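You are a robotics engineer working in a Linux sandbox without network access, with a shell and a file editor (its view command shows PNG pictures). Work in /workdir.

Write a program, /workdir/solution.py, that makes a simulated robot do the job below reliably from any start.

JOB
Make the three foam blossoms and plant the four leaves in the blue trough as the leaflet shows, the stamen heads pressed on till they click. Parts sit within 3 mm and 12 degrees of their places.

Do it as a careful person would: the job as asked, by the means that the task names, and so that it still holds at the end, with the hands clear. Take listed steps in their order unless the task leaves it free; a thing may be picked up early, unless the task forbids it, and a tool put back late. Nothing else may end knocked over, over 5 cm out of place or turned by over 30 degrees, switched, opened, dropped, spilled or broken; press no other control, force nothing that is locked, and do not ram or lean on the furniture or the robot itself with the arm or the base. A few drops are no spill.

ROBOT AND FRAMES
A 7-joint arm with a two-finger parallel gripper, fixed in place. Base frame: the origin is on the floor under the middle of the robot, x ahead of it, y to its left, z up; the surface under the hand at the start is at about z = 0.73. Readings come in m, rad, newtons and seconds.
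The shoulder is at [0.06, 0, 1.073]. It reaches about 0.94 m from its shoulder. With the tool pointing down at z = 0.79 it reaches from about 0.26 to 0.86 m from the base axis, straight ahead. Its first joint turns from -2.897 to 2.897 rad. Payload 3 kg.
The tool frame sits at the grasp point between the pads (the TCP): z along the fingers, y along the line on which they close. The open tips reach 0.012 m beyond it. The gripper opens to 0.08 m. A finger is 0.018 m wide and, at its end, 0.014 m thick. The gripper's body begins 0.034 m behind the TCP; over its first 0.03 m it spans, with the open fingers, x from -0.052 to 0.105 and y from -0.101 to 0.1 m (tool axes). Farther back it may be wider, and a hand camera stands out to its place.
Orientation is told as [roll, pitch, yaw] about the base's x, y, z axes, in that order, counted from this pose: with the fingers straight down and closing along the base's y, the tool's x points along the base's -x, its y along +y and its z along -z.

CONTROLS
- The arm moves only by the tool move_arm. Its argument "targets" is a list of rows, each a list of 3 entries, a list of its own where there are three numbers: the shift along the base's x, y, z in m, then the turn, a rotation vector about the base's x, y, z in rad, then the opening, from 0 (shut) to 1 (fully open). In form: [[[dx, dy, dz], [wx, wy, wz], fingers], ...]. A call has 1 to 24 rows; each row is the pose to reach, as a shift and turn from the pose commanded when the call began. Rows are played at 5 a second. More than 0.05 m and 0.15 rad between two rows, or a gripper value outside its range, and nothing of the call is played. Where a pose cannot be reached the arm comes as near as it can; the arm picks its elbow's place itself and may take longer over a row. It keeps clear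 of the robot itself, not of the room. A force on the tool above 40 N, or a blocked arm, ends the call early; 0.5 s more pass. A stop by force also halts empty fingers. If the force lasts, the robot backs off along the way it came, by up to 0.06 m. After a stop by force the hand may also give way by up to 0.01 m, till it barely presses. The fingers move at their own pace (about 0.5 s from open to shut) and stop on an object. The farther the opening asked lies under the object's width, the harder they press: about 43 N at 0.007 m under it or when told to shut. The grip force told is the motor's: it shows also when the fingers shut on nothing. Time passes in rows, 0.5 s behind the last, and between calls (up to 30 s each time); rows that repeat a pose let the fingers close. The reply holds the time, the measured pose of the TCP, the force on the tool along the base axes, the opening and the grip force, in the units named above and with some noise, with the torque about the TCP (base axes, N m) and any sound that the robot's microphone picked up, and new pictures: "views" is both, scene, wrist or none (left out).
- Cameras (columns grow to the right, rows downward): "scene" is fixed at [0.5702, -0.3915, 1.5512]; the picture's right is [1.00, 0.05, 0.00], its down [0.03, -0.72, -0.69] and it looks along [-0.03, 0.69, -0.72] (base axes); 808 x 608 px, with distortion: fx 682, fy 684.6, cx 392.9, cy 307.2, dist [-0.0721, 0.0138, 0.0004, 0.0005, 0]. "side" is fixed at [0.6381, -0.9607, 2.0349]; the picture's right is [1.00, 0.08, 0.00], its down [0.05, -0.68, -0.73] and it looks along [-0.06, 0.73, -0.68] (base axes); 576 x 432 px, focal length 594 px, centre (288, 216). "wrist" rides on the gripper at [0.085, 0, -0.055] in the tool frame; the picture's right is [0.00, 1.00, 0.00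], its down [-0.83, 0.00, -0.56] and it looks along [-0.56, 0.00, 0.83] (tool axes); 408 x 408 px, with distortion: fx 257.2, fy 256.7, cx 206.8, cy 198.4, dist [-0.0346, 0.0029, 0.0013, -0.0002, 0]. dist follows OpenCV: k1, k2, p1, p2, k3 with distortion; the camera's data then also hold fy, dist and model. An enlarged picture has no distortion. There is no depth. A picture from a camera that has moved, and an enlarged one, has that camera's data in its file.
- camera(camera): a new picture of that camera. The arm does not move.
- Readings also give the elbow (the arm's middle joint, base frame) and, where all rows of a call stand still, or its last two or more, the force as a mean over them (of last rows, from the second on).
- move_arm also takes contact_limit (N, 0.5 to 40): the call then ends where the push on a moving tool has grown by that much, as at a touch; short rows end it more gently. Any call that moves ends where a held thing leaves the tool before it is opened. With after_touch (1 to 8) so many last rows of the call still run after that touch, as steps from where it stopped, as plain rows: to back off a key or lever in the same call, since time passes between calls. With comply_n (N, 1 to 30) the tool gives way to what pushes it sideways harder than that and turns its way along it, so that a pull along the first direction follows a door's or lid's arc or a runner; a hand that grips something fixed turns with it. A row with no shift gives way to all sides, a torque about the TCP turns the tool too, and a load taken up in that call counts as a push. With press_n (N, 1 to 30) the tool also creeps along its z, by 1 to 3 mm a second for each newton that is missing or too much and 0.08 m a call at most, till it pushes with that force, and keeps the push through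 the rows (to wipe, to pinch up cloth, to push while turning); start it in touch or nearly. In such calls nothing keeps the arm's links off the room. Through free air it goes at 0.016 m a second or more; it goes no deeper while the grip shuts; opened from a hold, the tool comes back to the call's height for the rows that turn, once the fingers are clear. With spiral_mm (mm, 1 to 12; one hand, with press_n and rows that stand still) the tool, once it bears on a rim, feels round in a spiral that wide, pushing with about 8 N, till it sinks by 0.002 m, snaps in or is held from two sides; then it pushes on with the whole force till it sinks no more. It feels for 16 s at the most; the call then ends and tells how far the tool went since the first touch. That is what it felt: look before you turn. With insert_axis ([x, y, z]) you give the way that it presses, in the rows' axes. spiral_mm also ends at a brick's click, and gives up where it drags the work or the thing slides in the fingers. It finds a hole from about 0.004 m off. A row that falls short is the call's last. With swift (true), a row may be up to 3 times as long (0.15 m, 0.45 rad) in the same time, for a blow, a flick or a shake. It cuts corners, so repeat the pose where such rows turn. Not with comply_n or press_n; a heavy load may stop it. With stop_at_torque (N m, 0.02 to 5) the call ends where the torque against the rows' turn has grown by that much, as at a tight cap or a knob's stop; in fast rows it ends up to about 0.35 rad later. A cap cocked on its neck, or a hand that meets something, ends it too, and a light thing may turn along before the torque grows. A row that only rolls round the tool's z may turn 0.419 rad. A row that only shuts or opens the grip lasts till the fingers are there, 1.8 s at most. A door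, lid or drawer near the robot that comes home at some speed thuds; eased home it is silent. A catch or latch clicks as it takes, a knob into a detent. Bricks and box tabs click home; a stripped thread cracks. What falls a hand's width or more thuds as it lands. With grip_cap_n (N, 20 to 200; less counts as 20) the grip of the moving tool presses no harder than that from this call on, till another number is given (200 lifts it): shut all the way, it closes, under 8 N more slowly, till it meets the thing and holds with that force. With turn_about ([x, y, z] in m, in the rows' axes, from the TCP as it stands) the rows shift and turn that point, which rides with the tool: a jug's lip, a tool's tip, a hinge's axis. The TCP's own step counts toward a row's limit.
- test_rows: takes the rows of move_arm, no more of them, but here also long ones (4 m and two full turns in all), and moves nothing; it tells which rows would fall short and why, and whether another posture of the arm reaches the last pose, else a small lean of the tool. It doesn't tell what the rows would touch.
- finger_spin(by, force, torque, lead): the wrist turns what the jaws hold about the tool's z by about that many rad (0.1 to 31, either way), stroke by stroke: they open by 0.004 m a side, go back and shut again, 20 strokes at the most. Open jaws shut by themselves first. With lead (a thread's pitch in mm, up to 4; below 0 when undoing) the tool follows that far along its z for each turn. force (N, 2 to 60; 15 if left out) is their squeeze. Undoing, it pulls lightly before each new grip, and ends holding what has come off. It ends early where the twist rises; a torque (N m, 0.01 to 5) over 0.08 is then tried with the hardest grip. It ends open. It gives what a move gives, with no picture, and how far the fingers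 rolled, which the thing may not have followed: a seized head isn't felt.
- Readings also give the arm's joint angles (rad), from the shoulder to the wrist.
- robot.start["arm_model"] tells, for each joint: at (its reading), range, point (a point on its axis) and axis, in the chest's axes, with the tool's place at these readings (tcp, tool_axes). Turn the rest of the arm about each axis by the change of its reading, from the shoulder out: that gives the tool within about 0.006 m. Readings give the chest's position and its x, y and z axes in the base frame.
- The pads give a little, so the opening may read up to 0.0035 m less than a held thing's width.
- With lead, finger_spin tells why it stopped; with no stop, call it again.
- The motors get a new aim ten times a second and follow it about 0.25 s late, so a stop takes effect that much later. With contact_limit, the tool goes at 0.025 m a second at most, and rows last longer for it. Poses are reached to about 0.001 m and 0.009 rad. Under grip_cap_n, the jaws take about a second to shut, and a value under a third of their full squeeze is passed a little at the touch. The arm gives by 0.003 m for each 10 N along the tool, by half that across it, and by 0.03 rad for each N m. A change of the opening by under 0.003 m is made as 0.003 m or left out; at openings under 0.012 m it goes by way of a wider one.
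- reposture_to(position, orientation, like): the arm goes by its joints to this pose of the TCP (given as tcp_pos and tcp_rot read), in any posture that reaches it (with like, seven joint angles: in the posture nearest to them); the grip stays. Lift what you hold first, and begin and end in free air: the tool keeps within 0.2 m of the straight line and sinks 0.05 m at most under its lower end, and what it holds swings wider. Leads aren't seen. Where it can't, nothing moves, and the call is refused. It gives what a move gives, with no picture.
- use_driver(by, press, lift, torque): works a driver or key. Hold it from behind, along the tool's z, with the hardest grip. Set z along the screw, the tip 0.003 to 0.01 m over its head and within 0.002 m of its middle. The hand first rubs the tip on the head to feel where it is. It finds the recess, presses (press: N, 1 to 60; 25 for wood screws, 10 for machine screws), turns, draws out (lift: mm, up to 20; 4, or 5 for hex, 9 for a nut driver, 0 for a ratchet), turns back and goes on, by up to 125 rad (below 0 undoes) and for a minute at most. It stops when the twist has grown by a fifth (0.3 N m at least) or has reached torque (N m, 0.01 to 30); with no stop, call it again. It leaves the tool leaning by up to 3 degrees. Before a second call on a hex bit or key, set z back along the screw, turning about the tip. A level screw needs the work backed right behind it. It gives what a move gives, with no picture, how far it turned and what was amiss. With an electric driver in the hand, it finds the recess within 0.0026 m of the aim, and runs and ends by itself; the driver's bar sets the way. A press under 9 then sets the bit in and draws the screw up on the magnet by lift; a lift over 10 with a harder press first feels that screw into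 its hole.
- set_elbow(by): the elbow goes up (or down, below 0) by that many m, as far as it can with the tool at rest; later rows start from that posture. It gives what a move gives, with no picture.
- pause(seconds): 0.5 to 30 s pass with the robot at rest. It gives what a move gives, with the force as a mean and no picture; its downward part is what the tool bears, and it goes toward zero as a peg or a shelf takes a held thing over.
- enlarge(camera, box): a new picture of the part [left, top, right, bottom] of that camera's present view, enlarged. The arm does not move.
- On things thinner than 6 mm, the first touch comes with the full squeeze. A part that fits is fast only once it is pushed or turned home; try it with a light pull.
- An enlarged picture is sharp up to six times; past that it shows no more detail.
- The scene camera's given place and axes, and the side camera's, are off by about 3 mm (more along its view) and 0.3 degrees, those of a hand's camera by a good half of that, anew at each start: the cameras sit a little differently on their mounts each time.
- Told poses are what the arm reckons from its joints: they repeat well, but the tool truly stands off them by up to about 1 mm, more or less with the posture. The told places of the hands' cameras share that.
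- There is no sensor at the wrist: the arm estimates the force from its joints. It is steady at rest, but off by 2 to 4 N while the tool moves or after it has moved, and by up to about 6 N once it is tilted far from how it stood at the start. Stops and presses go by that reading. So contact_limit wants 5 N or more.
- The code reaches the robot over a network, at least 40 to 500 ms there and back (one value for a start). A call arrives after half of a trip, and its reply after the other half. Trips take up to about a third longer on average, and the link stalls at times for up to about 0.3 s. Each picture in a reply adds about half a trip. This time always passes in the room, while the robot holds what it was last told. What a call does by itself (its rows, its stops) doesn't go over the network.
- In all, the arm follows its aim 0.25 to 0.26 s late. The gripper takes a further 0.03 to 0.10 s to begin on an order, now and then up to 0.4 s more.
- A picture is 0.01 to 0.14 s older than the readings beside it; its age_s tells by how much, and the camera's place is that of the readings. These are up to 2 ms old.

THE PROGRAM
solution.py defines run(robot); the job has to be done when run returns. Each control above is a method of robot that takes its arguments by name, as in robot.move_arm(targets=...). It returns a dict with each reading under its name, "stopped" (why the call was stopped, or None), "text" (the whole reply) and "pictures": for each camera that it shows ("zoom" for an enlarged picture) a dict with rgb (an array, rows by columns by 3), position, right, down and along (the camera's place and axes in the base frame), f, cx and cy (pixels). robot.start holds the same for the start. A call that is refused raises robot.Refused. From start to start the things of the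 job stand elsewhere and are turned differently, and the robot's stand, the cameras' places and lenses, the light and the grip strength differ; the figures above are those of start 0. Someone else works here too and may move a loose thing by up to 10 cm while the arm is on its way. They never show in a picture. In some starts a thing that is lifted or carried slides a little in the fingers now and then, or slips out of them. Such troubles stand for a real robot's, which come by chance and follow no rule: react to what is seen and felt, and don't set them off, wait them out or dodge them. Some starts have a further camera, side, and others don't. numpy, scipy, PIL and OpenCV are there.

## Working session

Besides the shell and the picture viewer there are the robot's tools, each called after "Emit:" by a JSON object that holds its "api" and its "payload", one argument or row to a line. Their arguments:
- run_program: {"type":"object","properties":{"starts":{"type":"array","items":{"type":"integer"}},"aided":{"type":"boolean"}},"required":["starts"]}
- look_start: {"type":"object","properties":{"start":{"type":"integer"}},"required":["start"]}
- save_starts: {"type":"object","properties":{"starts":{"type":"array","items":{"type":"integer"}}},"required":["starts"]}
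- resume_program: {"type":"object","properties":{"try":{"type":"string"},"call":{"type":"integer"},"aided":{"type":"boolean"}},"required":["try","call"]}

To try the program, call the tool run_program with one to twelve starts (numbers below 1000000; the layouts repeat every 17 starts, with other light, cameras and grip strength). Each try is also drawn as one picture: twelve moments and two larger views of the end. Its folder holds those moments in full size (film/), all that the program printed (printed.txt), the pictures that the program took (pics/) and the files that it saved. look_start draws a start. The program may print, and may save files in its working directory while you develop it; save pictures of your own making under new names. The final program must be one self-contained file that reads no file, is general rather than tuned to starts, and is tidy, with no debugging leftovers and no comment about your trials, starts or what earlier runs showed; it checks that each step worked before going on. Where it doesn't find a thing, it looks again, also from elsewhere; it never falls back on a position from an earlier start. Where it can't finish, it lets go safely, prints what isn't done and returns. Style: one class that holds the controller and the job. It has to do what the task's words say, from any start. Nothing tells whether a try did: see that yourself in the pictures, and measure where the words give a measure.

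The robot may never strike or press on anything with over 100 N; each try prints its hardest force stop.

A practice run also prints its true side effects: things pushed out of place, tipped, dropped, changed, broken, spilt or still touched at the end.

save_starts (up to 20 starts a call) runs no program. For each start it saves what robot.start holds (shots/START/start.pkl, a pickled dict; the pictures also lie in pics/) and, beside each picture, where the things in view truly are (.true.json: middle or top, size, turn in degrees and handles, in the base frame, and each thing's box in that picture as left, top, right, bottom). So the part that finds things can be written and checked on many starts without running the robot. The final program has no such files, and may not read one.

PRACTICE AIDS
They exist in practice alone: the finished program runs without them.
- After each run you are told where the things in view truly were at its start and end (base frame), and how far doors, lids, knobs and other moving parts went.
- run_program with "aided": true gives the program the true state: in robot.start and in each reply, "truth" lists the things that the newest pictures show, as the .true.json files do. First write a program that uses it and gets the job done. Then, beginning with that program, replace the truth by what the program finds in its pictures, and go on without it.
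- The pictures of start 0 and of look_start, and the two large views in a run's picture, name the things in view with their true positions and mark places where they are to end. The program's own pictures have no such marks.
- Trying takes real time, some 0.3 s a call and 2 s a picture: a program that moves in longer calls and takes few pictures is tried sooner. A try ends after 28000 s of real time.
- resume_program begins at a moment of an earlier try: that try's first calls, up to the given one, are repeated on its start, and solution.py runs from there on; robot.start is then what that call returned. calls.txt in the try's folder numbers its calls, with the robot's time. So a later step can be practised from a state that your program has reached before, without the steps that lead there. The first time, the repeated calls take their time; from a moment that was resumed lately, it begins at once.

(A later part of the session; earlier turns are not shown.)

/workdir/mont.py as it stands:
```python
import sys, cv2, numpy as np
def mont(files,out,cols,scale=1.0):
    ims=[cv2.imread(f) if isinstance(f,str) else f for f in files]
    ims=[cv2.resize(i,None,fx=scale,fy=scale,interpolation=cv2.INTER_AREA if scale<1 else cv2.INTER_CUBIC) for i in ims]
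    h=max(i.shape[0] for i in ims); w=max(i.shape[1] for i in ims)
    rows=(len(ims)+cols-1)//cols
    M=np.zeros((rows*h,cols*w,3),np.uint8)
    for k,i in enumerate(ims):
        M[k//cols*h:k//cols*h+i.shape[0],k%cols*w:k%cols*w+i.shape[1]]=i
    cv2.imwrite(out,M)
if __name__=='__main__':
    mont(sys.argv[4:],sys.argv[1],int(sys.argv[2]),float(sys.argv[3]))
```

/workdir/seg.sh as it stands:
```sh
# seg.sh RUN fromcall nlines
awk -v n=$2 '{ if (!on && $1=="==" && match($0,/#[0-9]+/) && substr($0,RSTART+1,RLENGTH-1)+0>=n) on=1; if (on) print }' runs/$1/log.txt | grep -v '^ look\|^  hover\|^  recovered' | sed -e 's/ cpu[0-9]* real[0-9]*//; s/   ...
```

Emit:
{"api": "run_program", "payload": {
  "starts": [20,21,22,23,24,26,27,28,31,32]
}}

```text
start 20: the program ran to its end; ended at 1782 s after 1408 calls; force stops 0; side effects: none; picture: runs/037_start20/film.png
truly, at the start (base frame, m): calyx middle [0.325, 0.45, 0.742], turned -123.0 degrees; large petal layer middle [0.148, 0.638, 0.736], turned 51.0 degrees; medium petal layer middle [0.228, 0.445, 0.743], turned -137.0 degrees; small petal layer middle [0.515, 0.521, 0.744], turned -143.0 degrees; calyx middle [0.442, 0.553, 0.742], turned 165.0 degrees; large petal layer middle [0.257, 0.612, 0.742], turned -20.0 degrees; medium petal layer middle [0.346, 0.547, 0.743], turned 48.0 degrees; small petal layer middle [0.46, 0.267, 0.744], turned -176.0 degrees; calyx middle [0.311, 0.388, 0.742], turned -47.0 degrees; large petal layer middle [0.235, 0.718, 0.736], turned 91.0 degrees; medium petal layer middle [0.408, 0.677, 0.743], turned 14.0 degrees; small petal layer middle [0.524, 0.237, 0.744], turned 131.0 degrees; leaf pick middle [0.621, 0.006, 0.735], turned 168.0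 degrees; leaf pick middle [0.836, 0.295, 0.745], turned 157.0 degrees; leaf pick middle [0.686, 0.232, 0.743], turned 163.0 degrees; leaf pick middle [0.752, 0.265, 0.758], turned -45.0 degrees
truly, at the end (base frame, m): calyx middle [0.484, 0.453, 0.812], turned -119.0 degrees; large petal layer middle [0.553, 0.389, 0.842], turned 29.0 degrees; medium petal layer middle [0.619, 0.323, 0.832], turned 136.0 degrees; small petal layer middle [0.619, 0.322, 0.84], turned 172.0 degrees; calyx middle [0.551, 0.389, 0.83], turned 175.0 degrees; large petal layer middle [0.621, 0.321, 0.824], turned -44.0 degrees; medium petal layer middle [0.484, 0.456, 0.832], turned 65.0 degrees; small petal layer middle [0.483, 0.455, 0.84], turned 172.0 degrees; calyx middle [0.621, 0.322, 0.812], turned -42.0 degrees; large petal layer middle [0.486, 0.456, 0.824], turned 23.0 degrees; medium petal layer middle [0.553, 0.388, 0.85], turned -9.0 degrees; small petal layer middle [0.552, 0.389, 0.858], turned 100.0 degrees; leaf pick middle [0.402, 0.444, 0.779], turned 168.0 degrees; leaf pick middle [0.462, 0.37, 0.779], turned -149.0 degrees; leaf pick middle [0.611, 0.239, 0.779], turned -77.0 degrees; leaf pick middle [0.536, 0.298, 0.779], turned -119.0 degrees
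planted 19

start 21: the program ran to its end; ended at 1876 s after 1390 calls; force stops 0; side effects: none; picture: runs/037_start21/film.png
truly, at the start (base frame, m): calyx middle [0.536, 0.509, 0.742], turned -86.0 degrees; large petal layer middle [0.223, 0.542, 0.742], turned 21.0 degrees; medium petal layer middle [0.247, 0.382, 0.739], turned 69.0 degrees; small petal layer middle [0.482, 0.55, 0.744], turned 62.0 degrees; calyx middle [0.433, 0.489, 0.742], turned 127.0 degrees; large petal layer middle [0.282, 0.602, 0.742], turned -53.0 degrees; medium petal layer middle [0.303, 0.457, 0.743], turned 166.0 degrees; small petal layer middle [0.52, 0.262, 0.744], turned 134.0 degrees; calyx middle [0.575, 0.467, 0.742], turned -169.0 degrees; large petal layer middle [0.374, 0.658, 0.742], turned -86.0 degrees; medium petal layer middle [0.368, 0.526, 0.743], turned 53.0 degrees; small petal layer middle [0.554, 0.19, 0.744], turned -159.0 degrees; leaf pick middle [0.614, 0.013, 0.752], turned -34.0 degrees; leaf pick middle [0.649, -0.035, 0.744], turned -138.0 degrees; leaf pick middle [0.832, 0.145, 0.751], turned -25.0 degrees; leaf pick middle [0.848, 0.261, 0.745], turned -49.0 degrees
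truly, at the end (base frame, m): calyx middle [0.591, 0.35, 0.83], turned -115.0 degrees; large petal layer middle [0.66, 0.283, 0.824], turned -45.0 degrees; medium petal layer middle [0.66, 0.283, 0.832], turned -7.0 degrees; small petal layer middle [0.525, 0.418, 0.84], turned 29.0 degrees; calyx middle [0.66, 0.285, 0.812], turned 27.0 degrees; large petal layer middle [0.591, 0.349, 0.842], turned -116.0 degrees; medium petal layer middle [0.591, 0.352, 0.85], turned 136.0 degrees; small petal layer middle [0.59, 0.351, 0.858], turned 166.0 degrees; calyx middle [0.523, 0.418, 0.812], turned 175.0 degrees; large petal layer middle [0.524, 0.416, 0.824], turned -116.0 degrees; medium petal layer middle [0.525, 0.42, 0.832], turned 63.0 degrees; small petal layer middle [0.657, 0.283, 0.84], turned 175.0 degrees; leaf pick middle [0.501, 0.333, 0.779], turned -150.0 degrees; leaf pick middle [0.441, 0.405, 0.779], turned 175.0 degrees; leaf pick middle [0.647, 0.2, 0.779], turned -81.0 degrees; leaf pick middle [0.574, 0.26, 0.779], turned -120.0 degrees
planted 19

start 22: the program ran to its end; ended at 2026 s after 1571 calls; force stops 0; side effects: none; picture: runs/037_start22/film.png
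truly, at the start (base frame, m): calyx middle [0.203, 0.447, 0.742], turned 129.0 degrees; large petal layer middle [0.029, 0.647, 0.736], turned -130.0 degrees; medium petal layer middle [0.163, 0.511, 0.743], turned 158.0 degrees; small petal layer middle [0.536, 0.457, 0.744], turned -2.0 degrees; calyx middle [0.26, 0.424, 0.742], turned -160.0 degrees; large petal layer middle [0.217, 0.754, 0.742], turned -59.0 degrees; medium petal layer middle [0.215, 0.584, 0.743], turned -11.0 degrees; small petal layer middle [0.309, 0.356, 0.744], turned 113.0 degrees; calyx middle [0.275, 0.526, 0.742], turned -23.0 degrees; large petal layer middle [0.081, 0.717, 0.736], turned 119.0 degrees; medium petal layer middle [0.282, 0.652, 0.743], turned 14.0 degrees; small petal layer middle [0.386, 0.278, 0.744], turned -30.0 degrees; leaf pick middle [0.579, 0.006, 0.733], turned -118.0 degrees; leaf pick middle [0.531, 0.043, 0.754], turned -17.0 degrees; leaf pick middle [0.771, 0.253, 0.751], turned 19.0 degrees; leaf pick middle [0.76, 0.149, 0.745], turned 179.0 degrees
truly, at the end (base frame, m): calyx middle [0.518, 0.356, 0.812], turned 31.0 degrees; large petal layer middle [0.516, 0.355, 0.824], turned 172.0 degrees; medium petal layer middle [0.516, 0.356, 0.832], turned 135.0 degrees; small petal layer middle [0.518, 0.354, 0.84], turned -45.0 degrees; calyx middle [0.449, 0.422, 0.83], turned 172.0 degrees; large petal layer middle [0.385, 0.489, 0.824], turned -45.0 degrees; medium petal layer middle [0.451, 0.422, 0.85], turned -81.0 degrees; small petal layer middle [0.385, 0.491, 0.84], turned 27.0 degrees; calyx middle [0.385, 0.489, 0.812], turned -43.0 degrees; large petal layer middle [0.45, 0.424, 0.842], turned 100.0 degrees; medium petal layer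 middle [0.385, 0.491, 0.832], turned -5.0 degrees; small petal layer middle [0.451, 0.422, 0.858], turned -48.0 degrees; leaf pick middle [0.36, 0.405, 0.779], turned -151.0 degrees; leaf pick middle [0.504, 0.272, 0.779], turned -85.0 degrees; leaf pick middle [0.432, 0.332, 0.779], turned -120.0 degrees; leaf pick middle [0.301, 0.48, 0.779], turned 168.0 degrees
planted 19

start 23: the program ran to its end; ended at 2635 s after 1789 calls; force stops 0; side effects: none; picture: runs/037_start23/film.png
truly, at the start (base frame, m): calyx middle [0.692, 0.428, 0.742], turned 99.0 degrees; large petal layer middle [0.261, 0.544, 0.742], turned -45.0 degrees; medium petal layer middle [0.404, 0.484, 0.743], turned -136.0 degrees; small petal layer middle [0.446, 0.408, 0.744], turned 121.0 degrees; calyx middle [0.48, 0.506, 0.742], turned 112.0 degrees; large petal layer middle [0.295, 0.621, 0.742], turned 20.0 degrees; medium petal layer middle [0.211, 0.474, 0.737], turned -130.0 degrees; small petal layer middle [0.522, 0.29, 0.744], turned 87.0 degrees; calyx middle [0.559, 0.54, 0.742], turned -118.0 degrees; large petal layer middle [0.408, 0.695, 0.742], turned -162.0 degrees; medium petal layer middle [0.435, 0.575, 0.743], turned 63.0 degrees; small petal layer middle [0.566, 0.226, 0.744], turned 23.0 degrees; leaf pick middle [0.603, 0.134, 0.751], turned -152.0 degrees; leaf pick middle [0.735, -0.037, 0.745], turned 16.0 degrees; leaf pick middle [0.83, 0.29, 0.751], turned -128.0 degrees; leaf pick middle [0.879, 0.276, 0.746], turned -105.0 degrees
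truly, at the end (base frame, m): calyx middle [0.558, 0.454, 0.812], turned 170.0 degrees; large petal layer middle [0.626, 0.385, 0.842], turned -115.0 degrees; medium petal layer middle [0.558, 0.453, 0.832], turned -152.0 degrees; small petal layer middle [0.558, 0.455, 0.84], turned 94.0 degrees; calyx middle [0.693, 0.321, 0.812], turned 100.0 degrees; large petal layer middle [0.694, 0.319, 0.824], turned -41.0 degrees; medium petal layer middle [0.694, 0.319, 0.832], turned -8.0 degrees; small petal layer middle [0.693, 0.321, 0.84], turned 100.0 degrees; calyx middle [0.625, 0.385, 0.83], turned -118.0 degrees; large petal layer middle [0.557, 0.454, 0.824], turned 173.0 degrees; medium petal layer middle [0.626, 0.388, 0.85], turned 64.0 degrees; small petal layer middle [0.627, 0.387, 0.858], turned 28.0 degrees; leaf pick middle [0.608, 0.296, 0.779], turned -121.0 degrees; leaf pick middle [0.682, 0.236, 0.779], turned -81.0 degrees; leaf pick middle [0.535, 0.369, 0.779], turned -152.0 degrees; leaf pick middle [0.476, 0.441, 0.779], turned 173.0 degrees
planted 19

start 24: the program ran to its end; ended at 1718 s after 1323 calls; force stops 0; side effects: none; picture: runs/037_start24/film.png
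truly, at the start (base frame, m): calyx middle [0.366, 0.493, 0.742], turned -31.0 degrees; large petal layer middle [0.211, 0.775, 0.736], turned -78.0 degrees; medium petal layer middle [0.334, 0.385, 0.743], turned -9.0 degrees; small petal layer middle [0.586, 0.535, 0.744], turned -71.0 degrees; calyx middle [0.395, 0.599, 0.742], turned 114.0 degrees; large petal layer middle [0.198, 0.646, 0.742], turned -61.0 degrees; medium petal layer middle [0.25, 0.436, 0.737], turned 61.0 degrees; small petal layer middle [0.432, 0.36, 0.744], turned -2.0 degrees; calyx middle [0.456, 0.653, 0.742], turned -154.0 degrees; large petal layer middle [0.293, 0.623, 0.742], turned -61.0 degrees; medium petal layer middle [0.388, 0.687, 0.743], turned 14.0 degrees; small petal layer middle [0.495, 0.297, 0.744], turned 23.0 degrees; leaf pick middle [0.529, 0.128, 0.724], turned -101.0 degrees; leaf pick middle [0.621, 0.279, 0.748], turned -106.0 degrees; leaf pick middle [0.828, 0.29, 0.751], turned 83.0 degrees; leaf pick middle [0.775, 0.354, 0.739], turned -25.0 degrees
truly, at the end (base frame, m): calyx middle [0.557, 0.456, 0.83], turned -44.0 degrees; large petal layer middle [0.555, 0.456, 0.842], turned -116.0 degrees; medium petal layer middle [0.557, 0.457, 0.85], turned -6.0 degrees; small petal layer middle [0.623, 0.388, 0.84], turned -117.0 degrees; calyx middle [0.489, 0.526, 0.812], turned 100.0 degrees; large petal layer middle [0.488, 0.523, 0.824], turned -116.0 degrees; medium petal layer middle [0.624, 0.39, 0.832], turned -8.0 degrees; small petal layer middle [0.489, 0.525, 0.84], turned 27.0 degrees; calyx middle [0.621, 0.39, 0.812], turned 173.0 degrees; large petal layer middle [0.623, 0.388, 0.824], turned -115.0 degrees; medium petal layer middle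 [0.49, 0.524, 0.832], turned -7.0 degrees; small petal layer middle [0.557, 0.457, 0.858], turned 27.0 degrees; leaf pick middle [0.465, 0.439, 0.779], turned -150.0 degrees; leaf pick middle [0.613, 0.307, 0.779], turned -78.0 degrees; leaf pick middle [0.406, 0.511, 0.779], turned 173.0 degrees; leaf pick middle [0.538, 0.366, 0.779], turned -120.0 degrees
planted 19

start 26: the program ran to its end; ended at 2044 s after 1436 calls; force stops 0; side effects: none; picture: runs/037_start26/film.png
truly, at the start (base frame, m): calyx middle [0.383, 0.616, 0.742], turned 65.0 degrees; large petal layer middle [0.084, 0.58, 0.742], turned -45.0 degrees; medium petal layer middle [0.075, 0.475, 0.738], turned 39.0 degrees; small petal layer middle [0.41, 0.553, 0.744], turned 64.0 degrees; calyx middle [0.233, 0.429, 0.742], turned -154.0 degrees; large petal layer middle [0.018, 0.653, 0.736], turned 73.0 degrees; medium petal layer middle [0.215, 0.584, 0.743], turned -11.0 degrees; small petal layer middle [0.335, 0.355, 0.744], turned 41.0 degrees; calyx middle [0.534, 0.466, 0.742], turned -69.0 degrees; large petal layer middle [0.199, 0.754, 0.742], turned -62.0 degrees; medium petal layer middle [0.333, 0.7, 0.741], turned -118.0 degrees; small petal layer middle [0.389, 0.261, 0.744], turned 23.0 degrees; leaf pick middle [0.438, 0.15, 0.751], turned 179.0 degrees; leaf pick middle [0.696, 0.261, 0.751], turned -117.0 degrees; leaf pick middle [0.787, 0.197, 0.749], turned 40.0 degrees; leaf pick middle [0.7, 0.318, 0.746], turned -93.0 degrees
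truly, at the end (base frame, m): calyx middle [0.452, 0.423, 0.83], turned 29.0 degrees; large petal layer middle [0.382, 0.489, 0.824], turned -114.0 degrees; medium petal layer middle [0.518, 0.356, 0.832], turned -10.0 degrees; small petal layer middle [0.518, 0.356, 0.84], turned 27.0 degrees; calyx middle [0.516, 0.356, 0.812], turned 172.0 degrees; large petal layer middle [0.519, 0.357, 0.824], turned 29.0 degrees; medium petal layer middle [0.384, 0.49, 0.832], turned -9.0 degrees; small petal layer middle [0.384, 0.49, 0.84], turned 29.0 degrees; calyx middle [0.384, 0.488, 0.812], turned -43.0 degrees; large petal layer middle [0.45, 0.422, 0.842], turned -118.0 degrees; medium petal layer middle [0.449, 0.422, 0.85], turned -152.0 degrees; small petal layer middle [0.451, 0.423, 0.858], turned 26.0 degrees; leaf pick middle [0.359, 0.405, 0.779], turned -150.0 degrees; leaf pick middle [0.507, 0.273, 0.779], turned -79.0 degrees; leaf pick middle [0.3, 0.478, 0.779], turned 172.0 degrees; leaf pick middle [0.434, 0.331, 0.779], turned -118.0 degrees
planted 19

start 27: the program ran to its end; ended at 1861 s after 1347 calls; force stops 0; side effects: none; picture: runs/037_start27/film.png
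truly, at the start (base frame, m): calyx middle [0.398, 0.467, 0.742], turned 60.0 degrees; large petal layer middle [0.239, 0.639, 0.742], turned 174.0 degrees; medium petal layer middle [0.332, 0.505, 0.743], turned -60.0 degrees; small petal layer middle [0.439, 0.423, 0.744], turned -27.0 degrees; calyx middle [0.58, 0.6, 0.742], turned -135.0 degrees; large petal layer middle [0.281, 0.723, 0.738], turned -147.0 degrees; medium petal layer middle [0.392, 0.619, 0.743], turned -11.0 degrees; small petal layer middle [0.512, 0.394, 0.744], turned 69.0 degrees; calyx middle [0.489, 0.614, 0.742], turned -116.0 degrees; large petal layer middle [0.325, 0.803, 0.736], turned 113.0 degrees; medium petal layer middle [0.459, 0.687, 0.743], turned 14.0 degrees; small petal layer middle [0.577, 0.349, 0.744], turned -8.0 degrees; leaf pick middle [0.635, 0.174, 0.736], turned -166.0 degrees; leaf pick middle [0.735, 0.014, 0.745], turned -55.0 degrees; leaf pick middle [0.836, 0.347, 0.751], turned -131.0 degrees; leaf pick middle [0.857, 0.309, 0.751], turned -133.0 degrees
truly, at the end (base frame, m): calyx middle [0.695, 0.391, 0.812], turned 29.0 degrees; large petal layer middle [0.558, 0.524, 0.824], turned 173.0 degrees; medium petal layer middle [0.694, 0.389, 0.832], turned -79.0 degrees; small petal layer middle [0.56, 0.524, 0.84], turned -44.0 degrees; calyx middle [0.558, 0.524, 0.812], turned 170.0 degrees; large petal layer middle [0.625, 0.457, 0.842], turned 171.0 degrees; medium petal layer middle [0.628, 0.457, 0.85], turned -7.0 degrees; small petal layer middle [0.694, 0.391, 0.84], turned 98.0 degrees; calyx middle [0.626, 0.456, 0.83], turned -114.0 degrees; large petal layer middle [0.693, 0.391, 0.824], turned 99.0 degrees; medium petal layer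 middle [0.561, 0.524, 0.832], turned -9.0 degrees; small petal layer middle [0.627, 0.456, 0.858], turned -45.0 degrees; leaf pick middle [0.682, 0.307, 0.779], turned -81.0 degrees; leaf pick middle [0.476, 0.513, 0.779], turned 171.0 degrees; leaf pick middle [0.61, 0.366, 0.779], turned -118.0 degrees; leaf pick middle [0.536, 0.439, 0.779], turned -150.0 degrees
planted 19

start 28: the program ran to its end; ended at 7699 s after 5632 calls; force stops 1, the hardest at 40 N; side effects: none; picture: runs/037_start28/film.png
truly, at the start (base frame, m): calyx middle [0.284, 0.415, 0.742], turned -112.0 degrees; large petal layer middle [0.147, 0.574, 0.742], turned -67.0 degrees; medium petal layer middle [0.23, 0.454, 0.743], turned 56.0 degrees; small petal layer middle [0.352, 0.335, 0.744], turned -24.0 degrees; calyx middle [0.496, 0.552, 0.742], turned -82.0 degrees; large petal layer middle [0.257, 0.612, 0.742], turned -20.0 degrees; medium petal layer middle [0.34, 0.551, 0.743], turned 139.0 degrees; small petal layer middle [0.432, 0.289, 0.744], turned -2.0 degrees; calyx middle [0.561, 0.495, 0.742], turned 39.0 degrees; large petal layer middle [0.279, 0.73, 0.737], turned 133.0 degrees; medium petal layer middle [0.382, 0.686, 0.743], turned -63.0 degrees; small petal layer middle [0.495, 0.226, 0.744], turned 23.0 degrees; leaf pick middle [0.659, 0.054, 0.751], turned 71.0 degrees; leaf pick middle [0.663, -0.061, 0.745], turned -99.0 degrees; leaf pick middle [0.904, 0.24, 0.751], turned 92.0 degrees; leaf pick middle [0.828, 0.316, 0.745], turned 180.0 degrees
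truly, at the end (base frame, m): calyx middle [0.285, 0.415, 0.742], turned -112.0 degrees; large petal layer middle [0.146, 0.576, 0.741], turned -65.0 degrees; medium petal layer middle [0.231, 0.454, 0.743], turned 56.0 degrees; small petal layer middle [0.352, 0.335, 0.744], turned -24.0 degrees; calyx middle [0.496, 0.552, 0.742], turned -82.0 degrees; large petal layer middle [0.258, 0.612, 0.742], turned -20.0 degrees; medium petal layer middle [0.341, 0.552, 0.743], turned 139.0 degrees; small petal layer middle [0.432, 0.289, 0.744], turned -2.0 degrees; calyx middle [0.561, 0.495, 0.742], turned 39.0 degrees; large petal layer middle [0.278, 0.73, 0.737], turned 132.0 degrees; medium petal layer middle [0.382, 0.686, 0.743], turned -62.0 degrees; small petal layer middle [0.496, 0.226, 0.744], turned 23.0 degrees; leaf pick middle [0.615, 0.233, 0.779], turned -80.0 degrees; leaf pick middle [0.542, 0.294, 0.779], turned -120.0 degrees; leaf pick middle [0.411, 0.441, 0.78], turned 170.0 degrees; leaf pick middle [0.47, 0.367, 0.779], turned -149.0 degrees
GAVE UP a leaf does not stay in place
planted 1

start 31: the program ran to its end; ended at 1650 s after 1272 calls; force stops 0; side effects: none; picture: runs/037_start31/film.png
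truly, at the start (base frame, m): calyx middle [0.395, 0.458, 0.742], turned 144.0 degrees; large petal layer middle [0.255, 0.557, 0.742], turned -66.0 degrees; medium petal layer middle [0.314, 0.383, 0.739], turned 44.0 degrees; small petal layer middle [0.403, 0.388, 0.744], turned -27.0 degrees; calyx middle [0.419, 0.541, 0.742], turned -86.0 degrees; large petal layer middle [0.293, 0.647, 0.742], turned -20.0 degrees; medium petal layer middle [0.439, 0.669, 0.743], turned 80.0 degrees; small petal layer middle [0.494, 0.329, 0.744], turned 34.0 degrees; calyx middle [0.652, 0.486, 0.742], turned 152.0 degrees; large petal layer middle [0.343, 0.728, 0.742], turned 89.0 degrees; medium petal layer middle [0.226, 0.459, 0.738], turned -107.0 degrees; small petal layer middle [0.531, 0.261, 0.744], turned 23.0 degrees; leaf pick middle [0.563, 0.093, 0.745], turned -145.0 degrees; leaf pick middle [0.689, 0.201, 0.758], turned -45.0 degrees; leaf pick middle [0.864, 0.245, 0.751], turned -123.0 degrees; leaf pick middle [0.845, 0.317, 0.741], turned 120.0 degrees
truly, at the end (base frame, m): calyx middle [0.591, 0.423, 0.83], turned 99.0 degrees; large petal layer middle [0.523, 0.488, 0.824], turned -115.0 degrees; medium petal layer middle [0.592, 0.422, 0.85], turned -8.0 degrees; small petal layer middle [0.525, 0.488, 0.84], turned -45.0 degrees; calyx middle [0.658, 0.353, 0.812], turned -119.0 degrees; large petal layer middle [0.659, 0.353, 0.824], turned -44.0 degrees; medium petal layer middle [0.524, 0.49, 0.832], turned 61.0 degrees; small petal layer middle [0.592, 0.422, 0.858], turned 27.0 degrees; calyx middle [0.523, 0.489, 0.812], turned 171.0 degrees; large petal layer middle [0.592, 0.423, 0.842], turned 28.0 degrees; medium petal layer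 middle [0.658, 0.354, 0.832], turned -154.0 degrees; small petal layer middle [0.659, 0.355, 0.84], turned 27.0 degrees; leaf pick middle [0.574, 0.331, 0.779], turned -120.0 degrees; leaf pick middle [0.441, 0.479, 0.779], turned 167.0 degrees; leaf pick middle [0.5, 0.404, 0.779], turned -150.0 degrees; leaf pick middle [0.648, 0.271, 0.779], turned -80.0 degrees
planted 19

start 32: the program ran to its end; ended at 4300 s after 3251 calls; force stops 0; side effects: none; picture: runs/037_start32/film.png
truly, at the start (base frame, m): calyx middle [0.018, 0.606, 0.742], turned 171.0 degrees; large petal layer middle [-0.185, 0.478, 0.742], turned -163.0 degrees; medium petal layer middle [-0.162, 0.387, 0.738], turned 57.0 degrees; small petal layer middle [0.101, 0.488, 0.744], turned 59.0 degrees; calyx middle [0.008, 0.552, 0.742], turned 25.0 degrees; large petal layer middle [-0.209, 0.605, 0.739], turned -167.0 degrees; medium petal layer middle [0.047, 0.383, 0.737], turned -39.0 degrees; small petal layer middle [0.192, 0.489, 0.744], turned 47.0 degrees; calyx middle [0.126, 0.688, 0.742], turned -11.0 degrees; large petal layer middle [-0.189, 0.693, 0.742], turned 70.0 degrees; medium petal layer middle [-0.084, 0.714, 0.743], turned -106.0 degrees; small petal layer middle [0.27, 0.505, 0.744], turned 6.0 degrees; leaf pick middle [0.577, 0.434, 0.751], turned 71.0 degrees; leaf pick middle [0.502, 0.401, 0.746], turned 29.0 degrees; leaf pick middle [0.417, 0.658, 0.745], turned 40.0 degrees; leaf pick middle [0.574, 0.655, 0.751], turned 20.0 degrees
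truly, at the end (base frame, m): calyx middle [0.221, 0.625, 0.83], turned 147.0 degrees; large petal layer middle [0.222, 0.625, 0.842], turned 136.0 degrees; medium petal layer middle [0.318, 0.626, 0.832], turned -36.0 degrees; small petal layer middle [0.127, 0.622, 0.84], turned 75.0 degrees; calyx middle [0.319, 0.627, 0.812], turned -1.0 degrees; large petal layer middle [0.316, 0.628, 0.824], turned 138.0 degrees; medium petal layer middle [0.222, 0.623, 0.85], turned -116.0 degrees; small petal layer middle [0.317, 0.628, 0.84], turned 76.0 degrees; calyx middle [0.128, 0.62, 0.812], turned -69.0 degrees; large petal layer middle [0.128, 0.622, 0.824], turned 76.0 degrees; medium petal layer middle [0.127, 0.62, 0.832], turned -105.0 degrees; small petal layer middle [0.222, 0.625, 0.858], turned 64.0 degrees; leaf pick middle [0.079, 0.553, 0.779], turned -142.0 degrees; leaf pick middle [0.294, 0.573, 0.779], turned 0.0 degrees; leaf pick middle [0.37, 0.561, 0.779], turned -35.0 degrees; leaf pick middle [0.173, 0.546, 0.779], turned -103.0 degrees
GAVE UP the leaf 3 could not be put in place
planted 18
```

```bash
cd /workdir && cp -r src src_037 && sh ev.sh 037_start20 037_start21 037_start22 037_start23 037_start24 037_start26 037_start27 037_start31 037_start32 | cut -c1-1500; sh ev.sh 037_start28 | cut -c1-1200
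```

```text
037_start20 V le4#89:Hs,Hh= + le2#217:Rr,Ssmsmsmsmsms,Ssmsmsmsms,Hs,Hh= le1#543:Ss,Hh=.... Noe#644:Rr ca1#668:H[is not in the fi],Hh= + +... la1#818:HhT=0.4/0/4=0.4/0/4 + +.0.5/0/4.. + + +... + + sm3#1148:Hh=2.1/1/0... he1#1193:Hh=2.2/1/0!P + +.... END 19 #1408 t
037_start21 V le4#85:Ssms,Hh= le3#173:Ssmsmsms,Hh= le2#299:R[is not in the fi]V,Ssms,Hs,Hh= le1#521:Ss,Hh=.... ca1#638:Hh=0.5/0/4 + +.0.4/1/4.. + + +... + + +... + sm2#1037:Rh= +... he1#1128:H[the fingers met ],Hh=!P + he3#1266:Rr,Hh=!P....0.7/5/5 END 19 #1390 t
037_start22 V le4#85:Rr,Ss,Hh= le3#201:Ssmsmsmsmsms,Ss,Hh= le2#378:Ssmsms,Hh= le1#484:Ssmsmsmsmsmsm[keeps missing it],Ss,Hh=.... Noe#711:Rr + + +... + + +... + me2#1008:Hhmh= +... sm1#1101:Hhmh(bad 0.5 a0.2/14),H[can't be made ou],HTh=2.1/0/0 sm2#1223:Hhmh= sm3#1271:Hh=2.2/1/0... he1#1316:H?h?=!P he2#1394:Rr,Hh=!P he3#1488:Hh=2.8/2/0!P.0.4/5/5... END 19 #1571 t
037_start23 V le4#87:Rr,Rr,Ssmsmsms,Rr,Rr,Ss,Ss,Hh(bad 0.6 a4.2/8),Hh= le3#517:Ssms,Hh= le2#608:Ssms,Hh= le1#698:S?s,Hh=.... ca1#816:Hh(bad 0.9 a0.7/11),Hh= + +... + + +... + + me3#1169:Hhmhmh[is not in the fi],Rhmhmhmhmh=... sm1#1384:Hh=0.8/0/5 sm2#1414:H[is not where it ],Hh= sm3#1455:H[is not where it ],H[is not in the fi],Hh=.1.2/0/5.. + + he3#1670:Rr,Hh=2.1/2/0!P.... END 19 #1789 t
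037_start24 V le4#82:Rr,Ss,Hh= le3#208:Rs,Hh= + le1#343:Rr,Ssmsmsmsmsms,Hh=.... Noe#547:Rr + + ca3#649:Hhmh=... + + +... + + +... + + +... he1#1087:Hh=2.4/2/0!P he2#1146:Rr,Hh=2.6/1/0!P he3#1240:Hh=2.7/1/0!P.... END 19 #1323 t
037_start26 V le4#84:Rr,Ssmsmsmsmsms,Ssms,Ss,Hh= le3#372:Rr,Ss,Hh=0.7/1/5 le2#490:Ssmsms,Hh= le1#597:Rr,Ss,Hh=.... Noe#735:Rr ca1#762:Rh= + +... + + +... + + +... + + +... + + he3#1356:Hh=2.5/2/0!P.... END 19 #1436 t
037_start27 V le4#86:[no way to take],Ss,Hh= le3#174:[no way to take],[no way to take],Rr,Ssms,Hh= le2#343:Ss,Hh= le1#422:Ssms,Hh=.... ca1#543:H[is not in the fi],Hh= + +... + + la3#768:H[is not in the fi],Rh=... + + +... sm1#952:H[is not in the fi],Hh= sm2#1003:Rh= +... he1#1083:Rr,Hh=!P + he3#1229:Rr,Hh=!P.... END 19 #1347 t
037_start31 V le4#83:Rr,Ssms,Hh= le3#222:Ss,Hh= le2#302:Rr,Ss,Ss,Hh= +.... ca1#537:Rh= + +... + + +... + + +... sm1#912:Hh=2.1/1/0 + +... + he2#1077:HTr,Hh=!P he3#1187:Hh=2.3/1/0!P.... END 19 #1272 t
037_start32 ??V + le3#137:S??sms,Hs,Hh= le2#290:Ssms,Ss,Hh= le1#428:S?smsmsmsmsms,Hh=.... + + ca3#645:H??h=... la1#704:??H???h= la2#764:H??h= la3#812:Hhmhmh=0.4/0/8...0.5/0/8 + + me3#987:Hhmhmhmh=... + sm2#1110:Rh= sm3#1142:H??[is not in the fi],H????h[is not in the fi]??V,Hh=2.3/0/3... + he2#1396:Rr,Hh=!P he3#1498:Rr,Hh=2.1/1/0!P.(rev bad 1.3 a4.6/7).. le3#1619:R[is not in the fi]?V,R[is not in the fi],Rr,S???Tsm??sm??sm?smsm???sm[keeps missing it]????,Ss,Ssmr,STsmsmsmsmr,Rr,S?sm?smsm???sm??????sm??sm[keeps missing it]???,Rr,?R?r,Rr,Rr,Rr,Rr,Rr,Rr,Ssmsm???r,Ssmsmsm?smsm?????sm[keeps missing it]??,S??sm?sm???sm????sm?????s,R[is not in the fi],R[is not in the fi] GAVE UP the le END 18 #3251 t
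037_start28 V le4#133:Ss,Hh= le3#218:Rr,Ssmsmsmsmsmsm[keeps missing it],Ss,HThmThmThmThmThTT(bad 2.6 a5.2/1)(bad 2.6 a5.2/1),Sr,STs,HTs,R[is not where it ],HTh=0.8/9/1 le2#857:Hh(bad 14.0 a0.3/0),STs,HTsmTsmTsmTsmTsmTsm[keeps missing it],Ssms,STsms,HThmThmThTT(bad 2.0 a5.7/0)(bad 2.0 a5.7/0),HhmTh= le1#1456:R[the fingers met ],Rr,Rr,Rr,Rr,STs,HThmTh=T(rev bad 1.8 a4.9/2)T(rev bad 0.8 a9.1/0)T(rev bad 2.9 a5.2/0)T(rev bad 1.5 a4.8/1) le4#1879:HTs,HTsmTs,HTsmTs,HTsmTs,Ss,SsmsmTsmTsmTsmTsm[keeps missing it],HTh= le3#2458: le2#2468: le1#2478:Ss,HTh=T(rev bad 1.8 a7.1/1)T(rev bad 1.8 a5.8/0)T(rev bad 2.5 a4.9/0)T(rev bad 1.8 a4.6/1) le4#2635:HThmThmThmTh=2.1/6/0 le3#2766:HTs,Hs,HThmThmThmThmThmThm[keeps missing it],HThmThmThmThmTh=2.9/5/1 le2#3224:HTh= le1#3276:Rr,STs,HTh=2.1/5/2T(rev bad 2.1 a5.5/0)T(rev bad 2.9 a5.2/0)T(rev bad 1.6 a6.1/0)T(rev bad 2.1 a5.0/1) le4#3480:HTh= le3#3530:HTs,Hsmsmsmsms,Hsmsmsmsms,HTs,HTs,HTsmTsmsmTsmsmTsm[keeps missing it],HTs,HTs,Hs,Hs,HTs,HTsmTsmTs,HTs,HTsmTsmTsmTsmTs,HTsmsmsmsms,Hs,HTh=0.5/9/0 le2#4870:Hs,Rr,S[is not in the fi],Rr,S???TsmTsmr,HThmThmThmThmThTT(bad 3.1 a5.5/2)(bad 3.1 a5.5/2),HTh= le1#5364:SsmTsmsmsmsmsm[keeps missing it],Ss,HTh=T(rev ba
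```

View /workdir/runs/037_start20/film.png

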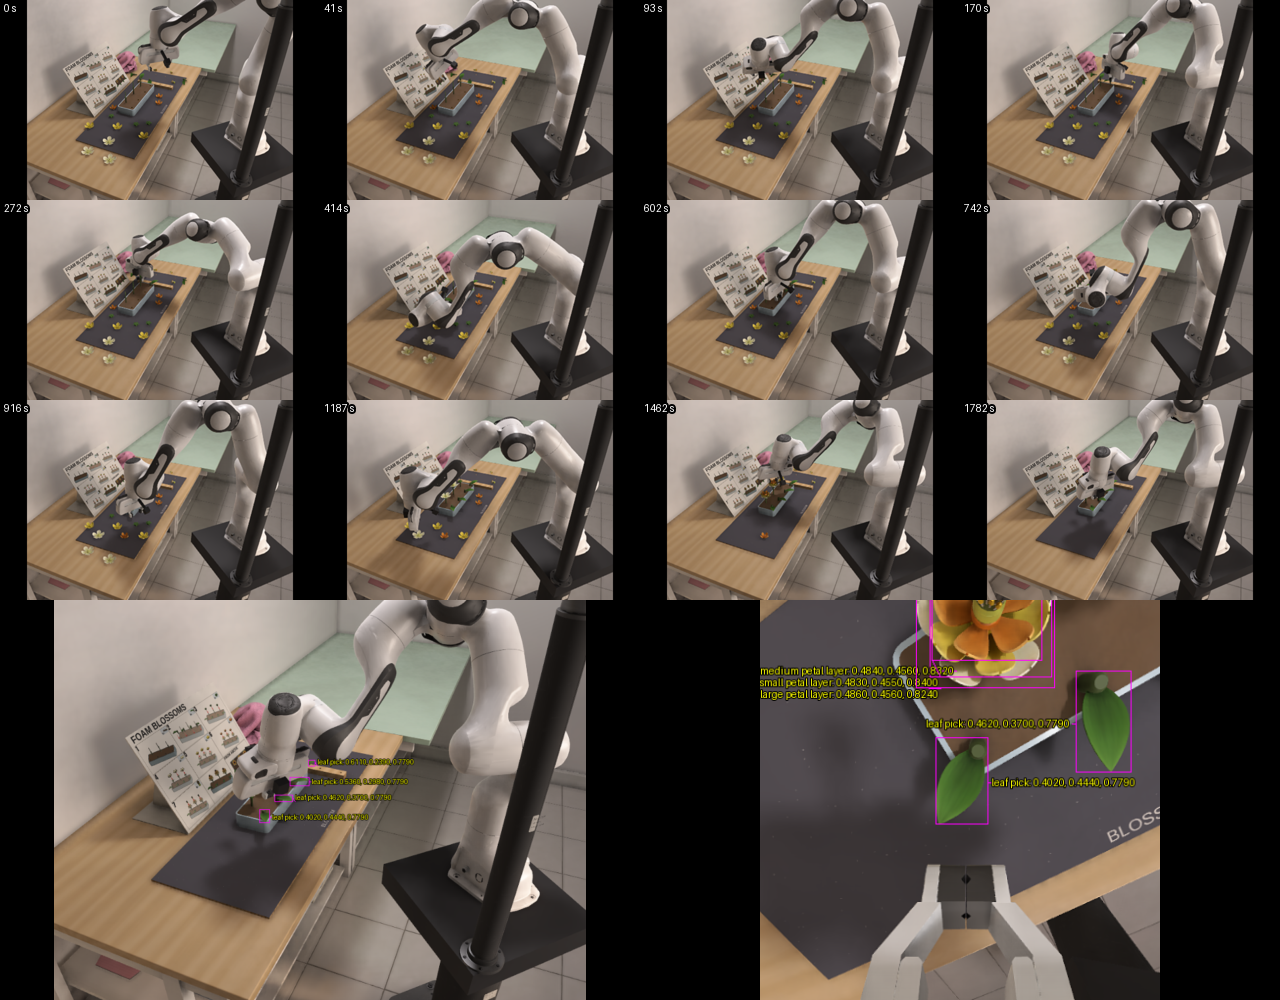

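```bash
cd /workdir && ls runs/037_start28 | grep -v '^d[0-9]\|^s[0-9]' ; ls runs/037_start28/film runs/037_start28/pics | head -20; du -sh runs; df -h . | tail -1; grep "slack\|SLACK\|TROUGH" runs/037_start28/log.txt | head -30 | cut -c1-100; grep -c . runs/037_start28/log.txt
```

```text
calls.txt
film
film.png
log.txt
pics
printed.txt
solution.py
start.pkl
runs/037_start28/film:
00_0s.png
01_92s.png
02_395s.png
03_772s.png
04_1172s.png
05_1786s.png
06_2707s.png
07_3330s.png
08_4103s.png
09_5043s.png
10_6875s.png
11_7699s.png

runs/037_start28/pics:
000_scene.json
000_scene.png
000_side.json
000_side.png
000_wrist.json
5.7G	runs
/dev/vda        252G  7.3G   74G   9% /
  slack [ 0.4  0.4 -0.3] fit0.93
  slack [ 0.5 -1.2 -0. ] fit0.91
  slack [ 0.8 -1.2 -0.2] fit0.92
  slack [0.3 0.  0.1] fit0.92
  slack [0.3 0.1 0.1] fit0.91
  slack [0.3 0.  0.1] fit0.91
  slack [0.3 0.2 0.1] fit0.89
  slack [0.5 0.2 0.2] fit0.90
  slack [0.5 0.3 0.1] fit0.90
  slack [ 0.6  0.2 -0. ] fit0.91
  NO SLACK [-1.6  0.8  0.4] fit0.97 n1 sq-0.00 d060
  TROUGH xyz[-0.4  2.5  0. ] yaw0.1 tilt0.0
  NO SLACK [-1.5  0.9  0.5] fit0.92 n1 sq-0.00 d062
  NO SLACK [-1.6  1.   0.4] fit0.93 n1 sq-0.00 d065
  TROUGH xyz[-0.2  2.5  0. ] yaw0.1 tilt0.0
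  NO SLACK [-1.5  1.1  0.3] fit0.93 n1 sq-0.00 d067
  NO SLACK [-1.6  0.8  0.3] fit0.92 n1 sq-0.00 d070
  TROUGH xyz[-0.4  2.5  0. ] yaw0.1 tilt0.0
  NO SLACK [-1.6  0.7  0.3] fit0.93 n1 sq-0.00 d072
  NO SLACK [-1.4  1.   0.5] fit0.94 n1 sq-0.00 d075
  TROUGH xyz[0.  2.5 0. ] yaw0.1 tilt0.0
  NO SLACK [-1.5  1.1  0.6] fit0.94 n1 sq-0.00 d077
  NO SLACK [-1.5  1.   0.4] fit0.95 n1 sq-0.00 d080
  TROUGH xyz[-0.2  2.5  0. ] yaw0.1 tilt0.0
  NO SLACK [-1.6  0.9  0.3] fit0.94 n1 sq-0.00 d082
  NO SLACK [-1.7  0.9  0.4] fit0.95 n1 sq-0.00 d084
  NO SLACK [-1.3  3.  -0.5] fit0.57 n1 sq0.00 d085
  TROUGH xyz[-3.4  2.5  0. ] yaw0.2 tilt0.0
  NO SLACK [-3.3  1.6  0.8] fit0.70 n1 sq-0.00 d086
  TROUGH xyz[-0.6  2.8  0. ] yaw0.1 tilt0.0
1581
```

```bash
cd /workdir && sh seg.sh 037_start20 260 60
```

```text
== leaf 2 #362 ln78 w21.4 g0.0 F[-1.1 1.2 -3.1]
 plan 0.5s xyz[-125.4 -29.8 0.5] yaw135.0 tilt6.4 -> stand xyz[-125. -30. 0.5] yaw20.0 tilt0.0 c3.7 G [-7.4 1.3 15.3] th20 ln14 w12
 held moved2.0 [0.8 -0. 17.2] xyz[-125.5 -31.9 44.9] yaw132.8 tilt7.3 fit0.96 n2 sq0.38 d054 #387 ln14 w6.5 g23.6 F[-2.6 2. -1.8]
 held moved0.3 [1. -0. 17.2] xyz[-45. -29.2 25.3] yaw100.0 tilt0.4 fit0.99 n2 sq0.38 d055 #392 ln21 w6.5 g23.4 F[-0. -0.3 -3.2]
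 slack [-0.1 -0.5 -0.3] fit0.98
 stop 398  5: touch
 held moved0.4 [1.1 -0. 17. ] xyz[-44.3 -30.7 24.7] yaw101.0 tilt0.7 fit0.99 n2 sq0.38 d056 #400 ln20 w6.5 g23.9 F[-1.8 1.3 -3.5]
 lower False #400 ln20 w6.5 g23.9 F[-1.8 1.3 -3.5]
 held moved0.1 [1. -0. 17.] xyz[-124.6 -30.6 24.7] yaw100.0 tilt0.5 fit0.99 n2 sq0.38 d057 #405 ln21 w6.5 g23.9 F[-2.5 1.2 -1.8]
 slack [-0.3 -0.7 -0.3] fit0.98
 stop 409  5: touch
 held moved0.1 [0.9 -0. 17. ] xyz[-125.3 -29.4 24.6] yaw100.1 tilt0.2 fit0.99 n2 sq0.38 d058 #411 ln21 w6.5 g23.8 F[-3.4 -1.1 -2.7]
 lower False #411 ln21 w6.5 g23.8 F[-3.4 -1.1 -2.7]
 held moved0.1 [0.9 -0. 17. ] xyz[-44.9 -30.8 24.9] yaw80.0 tilt0.1 fit0.98 n2 sq0.38 d059 #416 ln21 w6.5 g23.8 F[-2.8 2.5 -1.8]
 slack [-0.1 -0.4 -0.4] fit0.98
 stop 420  5: touch
 held moved0.1 [0.9 -0. 17. ] xyz[-46.9 -29.5 24.4] yaw80.1 tilt0.1 fit0.99 n2 sq0.38 d060 #422 ln21 w6.5 g23.7 F[-2.6 1.8 -3.4]
 lower False #422 ln21 w6.5 g23.7 F[-2.6 1.8 -3.4]
 held moved0.1 [1. -0. 16.9] xyz[-44.9 -30.1 25.5] yaw80.2 tilt0.1 fit0.99 n2 sq0.38 d061 #425 ln21 w6.5 g23.4 F[-3. 0.9 -3.6]
 slack [-0. -0.3 -0.5] fit0.98
 stop 431  5: touch
 held moved0.3 [0.8 -0. 16.9] xyz[-44. -30.7 23.5] yaw80.5 tilt0.1 fit0.98 n2 sq0.38 d062 #433 ln22 w6.5 g23.9 F[-0.9 1.8 -1.6]
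 lower False #433 ln22 w6.5 g23.9 F[-0.9 1.8 -1.6]
 held moved0.2 [1. -0. 16.9] xyz[-45.1 -30. 24.9] yaw80.0 tilt0.6 fit0.99 n2 sq0.38 d063 #436 ln22 w6.5 g23.7 F[-1.5 0.8 -1. ]
 slack [-0.2 -0.4 -0.4] fit0.98
 held moved0.1 [1. -0. 16.9] xyz[-46.1 -31.8 11.3] yaw80.1 tilt0.3 fit0.98 n2 sq0.38 d064 #443 ln22 w6.5 g23.4 F[-1.7 1.1 -1.8]
 lower True #444 ln21 w6.5 g23.6 F[-1.8 1.4 -0.9]
== leaf 2 #446 ln21 w21.4 g0.2 F[-2.3 0.4 -3.8]
 plan 0.8s xyz[-45.4 -29.7 0.5] yaw80.3 tilt5.5 -> home xyz[-45. -30. 0.] yaw-105.0 tilt0.0 c1.4 G [-4. 0. 18.] th0 ln6 w12
 held moved1.5 [-4.7 -0. 18.4] xyz[-44.3 -29. 45. ] yaw81.2 tilt7.6 fit0.90 n2 sq0.39 d067 #471 ln6 w6.5 g19.3 F[-1.1 1.1 -3.9]
 held moved0.0 [-4.7 -0. 18.3] xyz[-124.7 -29.8 24.7] yaw100.0 tilt0.1 fit0.93 n2 sq0.39 d068 #476 ln2 w6.5 g19.6 F[-2.3 2. -2.5]
 slack [0.2 -0.1 -0.1] fit0.98
 held moved0.2 [-4.5 0. 18.2] xyz[-124.8 -30.8 11.5] yaw99.8 tilt0.2 fit0.92 n2 sq0.38 d069 #483 ln2 w6.5 g19.3 F[-0. 1.8 -2.2]
 lower True #484 ln2 w6.5 g18.8 F[-2.9 1.5 -1.7]
== leaf 2 #495 ln34 w20.4 g0.1 F[-1.8 1. -0.5]
 plan 0.7s xyz[-124.6 -29.4 0.5] yaw101.1 tilt5.3 -> home xyz[-45. -30. 0.] yaw-105.0 tilt0.0 c1.2 G [-6.5 -1.1 15. ] th0 ln5 w12
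 held moved1.9 [5. 0. 15.2] xyz[-125. -30.9 44.3] yaw104.9 tilt5.2 fit0.95 n2 sq0.40 d074 #524 ln6 w6.2 g27.7 F[-1.6 -1.6 0. ]
 held moved0.1 [5. 0. 15.3] xyz[-45.9 -29.9 24.6] yaw-105.4 tilt0.1 fit0.94 n2 sq0.40 d075 #532 ln1 w6.2 g27.5 F[-3.7 0.7 -1.1]
 slack [0.1 -0.1 -0. ] fit0.98
 held moved0.6 [4.5 0. 15.5] xyz[-44.7 -29. 10.2] yaw-104.7 tilt0.3 fit0.94 n2 sq0.39 d076 #538 ln0 w6.2 g27.5 F[0.3 2.5 -1.3]
 lower True #539 ln1 w6.2 g27.9 F[0.2 4. -1.4]
 slack [0.3 -0.1 -0.1] fit0.97
 SITS d0.3 a6.1/1.5 xyz[-44.7 -30.1 0. ] yaw-106.5 tilt6.1 fit0.95 n6 d077
== leaf 1 #543 ln1 w21.1 g0.1 F[-0.9 0.6 -1.3]
 plan 0.6s xyz[337.6 -190.2 -35. ] yaw-146.8 tilt53.5 -> stand xyz[-125. -30. 8.2] yaw100.0 tilt0.0 c8.3 G [-3.2 8.9 5.1] th70 ln17 w12
 held moved1.8 [-0.6 0. 11.2] xyz[336.4 -189.6 9. ] yaw-149.3 tilt50.3 fit0.88 n2 sq0.39 d080 #569 ln17 w6.0 g27.6 F[-0.5 0.8 -2.5]
 held moved0.9 [-0.7 0. 10.7] xyz[-125.1 -30.2 24.6] yaw100.4 tilt2.2 fit0.98 n2 sq0.39 d081 #576 ln67 w6.0 g27.9 F[-0.9 3. -2.3]
 slack [-0.2 0.2 0.4] fit0.97
 held moved0.3 [-0.7 0. 10.8] xyz[-124.7 -29.9 12.2] yaw99.8 tilt0.4 fit0.98 n2 sq0.39 d082 #582 ln69 w6.0 g28.4 F[-2.3 2.1 -2.7]
 lower True #583 ln69 w6.0 g27.6 F[0.1 2.3 -1.5]
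== leaf 1 #585 ln69 w21.1 g0.1 F[-2.5 1.1 -2.4]
 plan 0.7s xyz[-125.2 -29.4 0.5] yaw126.6 tilt5.0 -> home xyz[-125. -30. 0.] yaw-145.0 tilt0.0 c2.0 G [-5.9 0. 14.3] th10 ln5 w12
 held moved0.8 [-3.3 -0. 14.6] xyz[-124.6 -28.9 45.3] yaw125.4 tilt4.4 fit0.91 n2 sq0.41 d085 #604 ln5 w6.0 g27.0 F[-1.8 -0.5 -3. ]
 held moved0.1 [-3.4 -0. 14.6] xyz[-125. -30. 24.7] yaw-144.8 tilt0.4 fit0.87 n2 sq0.41 d086 #610 ln10 w6.0 g27.1 F[-2.4 1.3 -2.4]
 slack [-0.1 0. -0.3] fit0.94
 held moved0.5 [-3. -0. 14.4] xyz[-125.2 -30. 11.1] yaw-144.8 tilt0.4 fit0.88 n2 sq0.41 d087 #614 ln9 w6.0 g27.3 F[-3. 2.6 -0.6]
 lower True #615 ln10 w6.0 g27.5 F[-0.8 0.6 -0.8]
 slack [0. -0. -0.1] fit0.94
 SITS d0.5 a5.4/0.9 xyz[-125.3 -30. 0.4] yaw-145.9 tilt5.4 fit0.96 n6 d088
 review leaf 4 #619
```

```bash
cd /workdir && r=runs/037_start20; python mont.py v/a.png 3 1.2 $r/d054.jpg $r/d055.jpg $r/d057.jpg $r/d061.jpg $r/d063.jpg $r/d064.jpg
```

```text
(no output)
```

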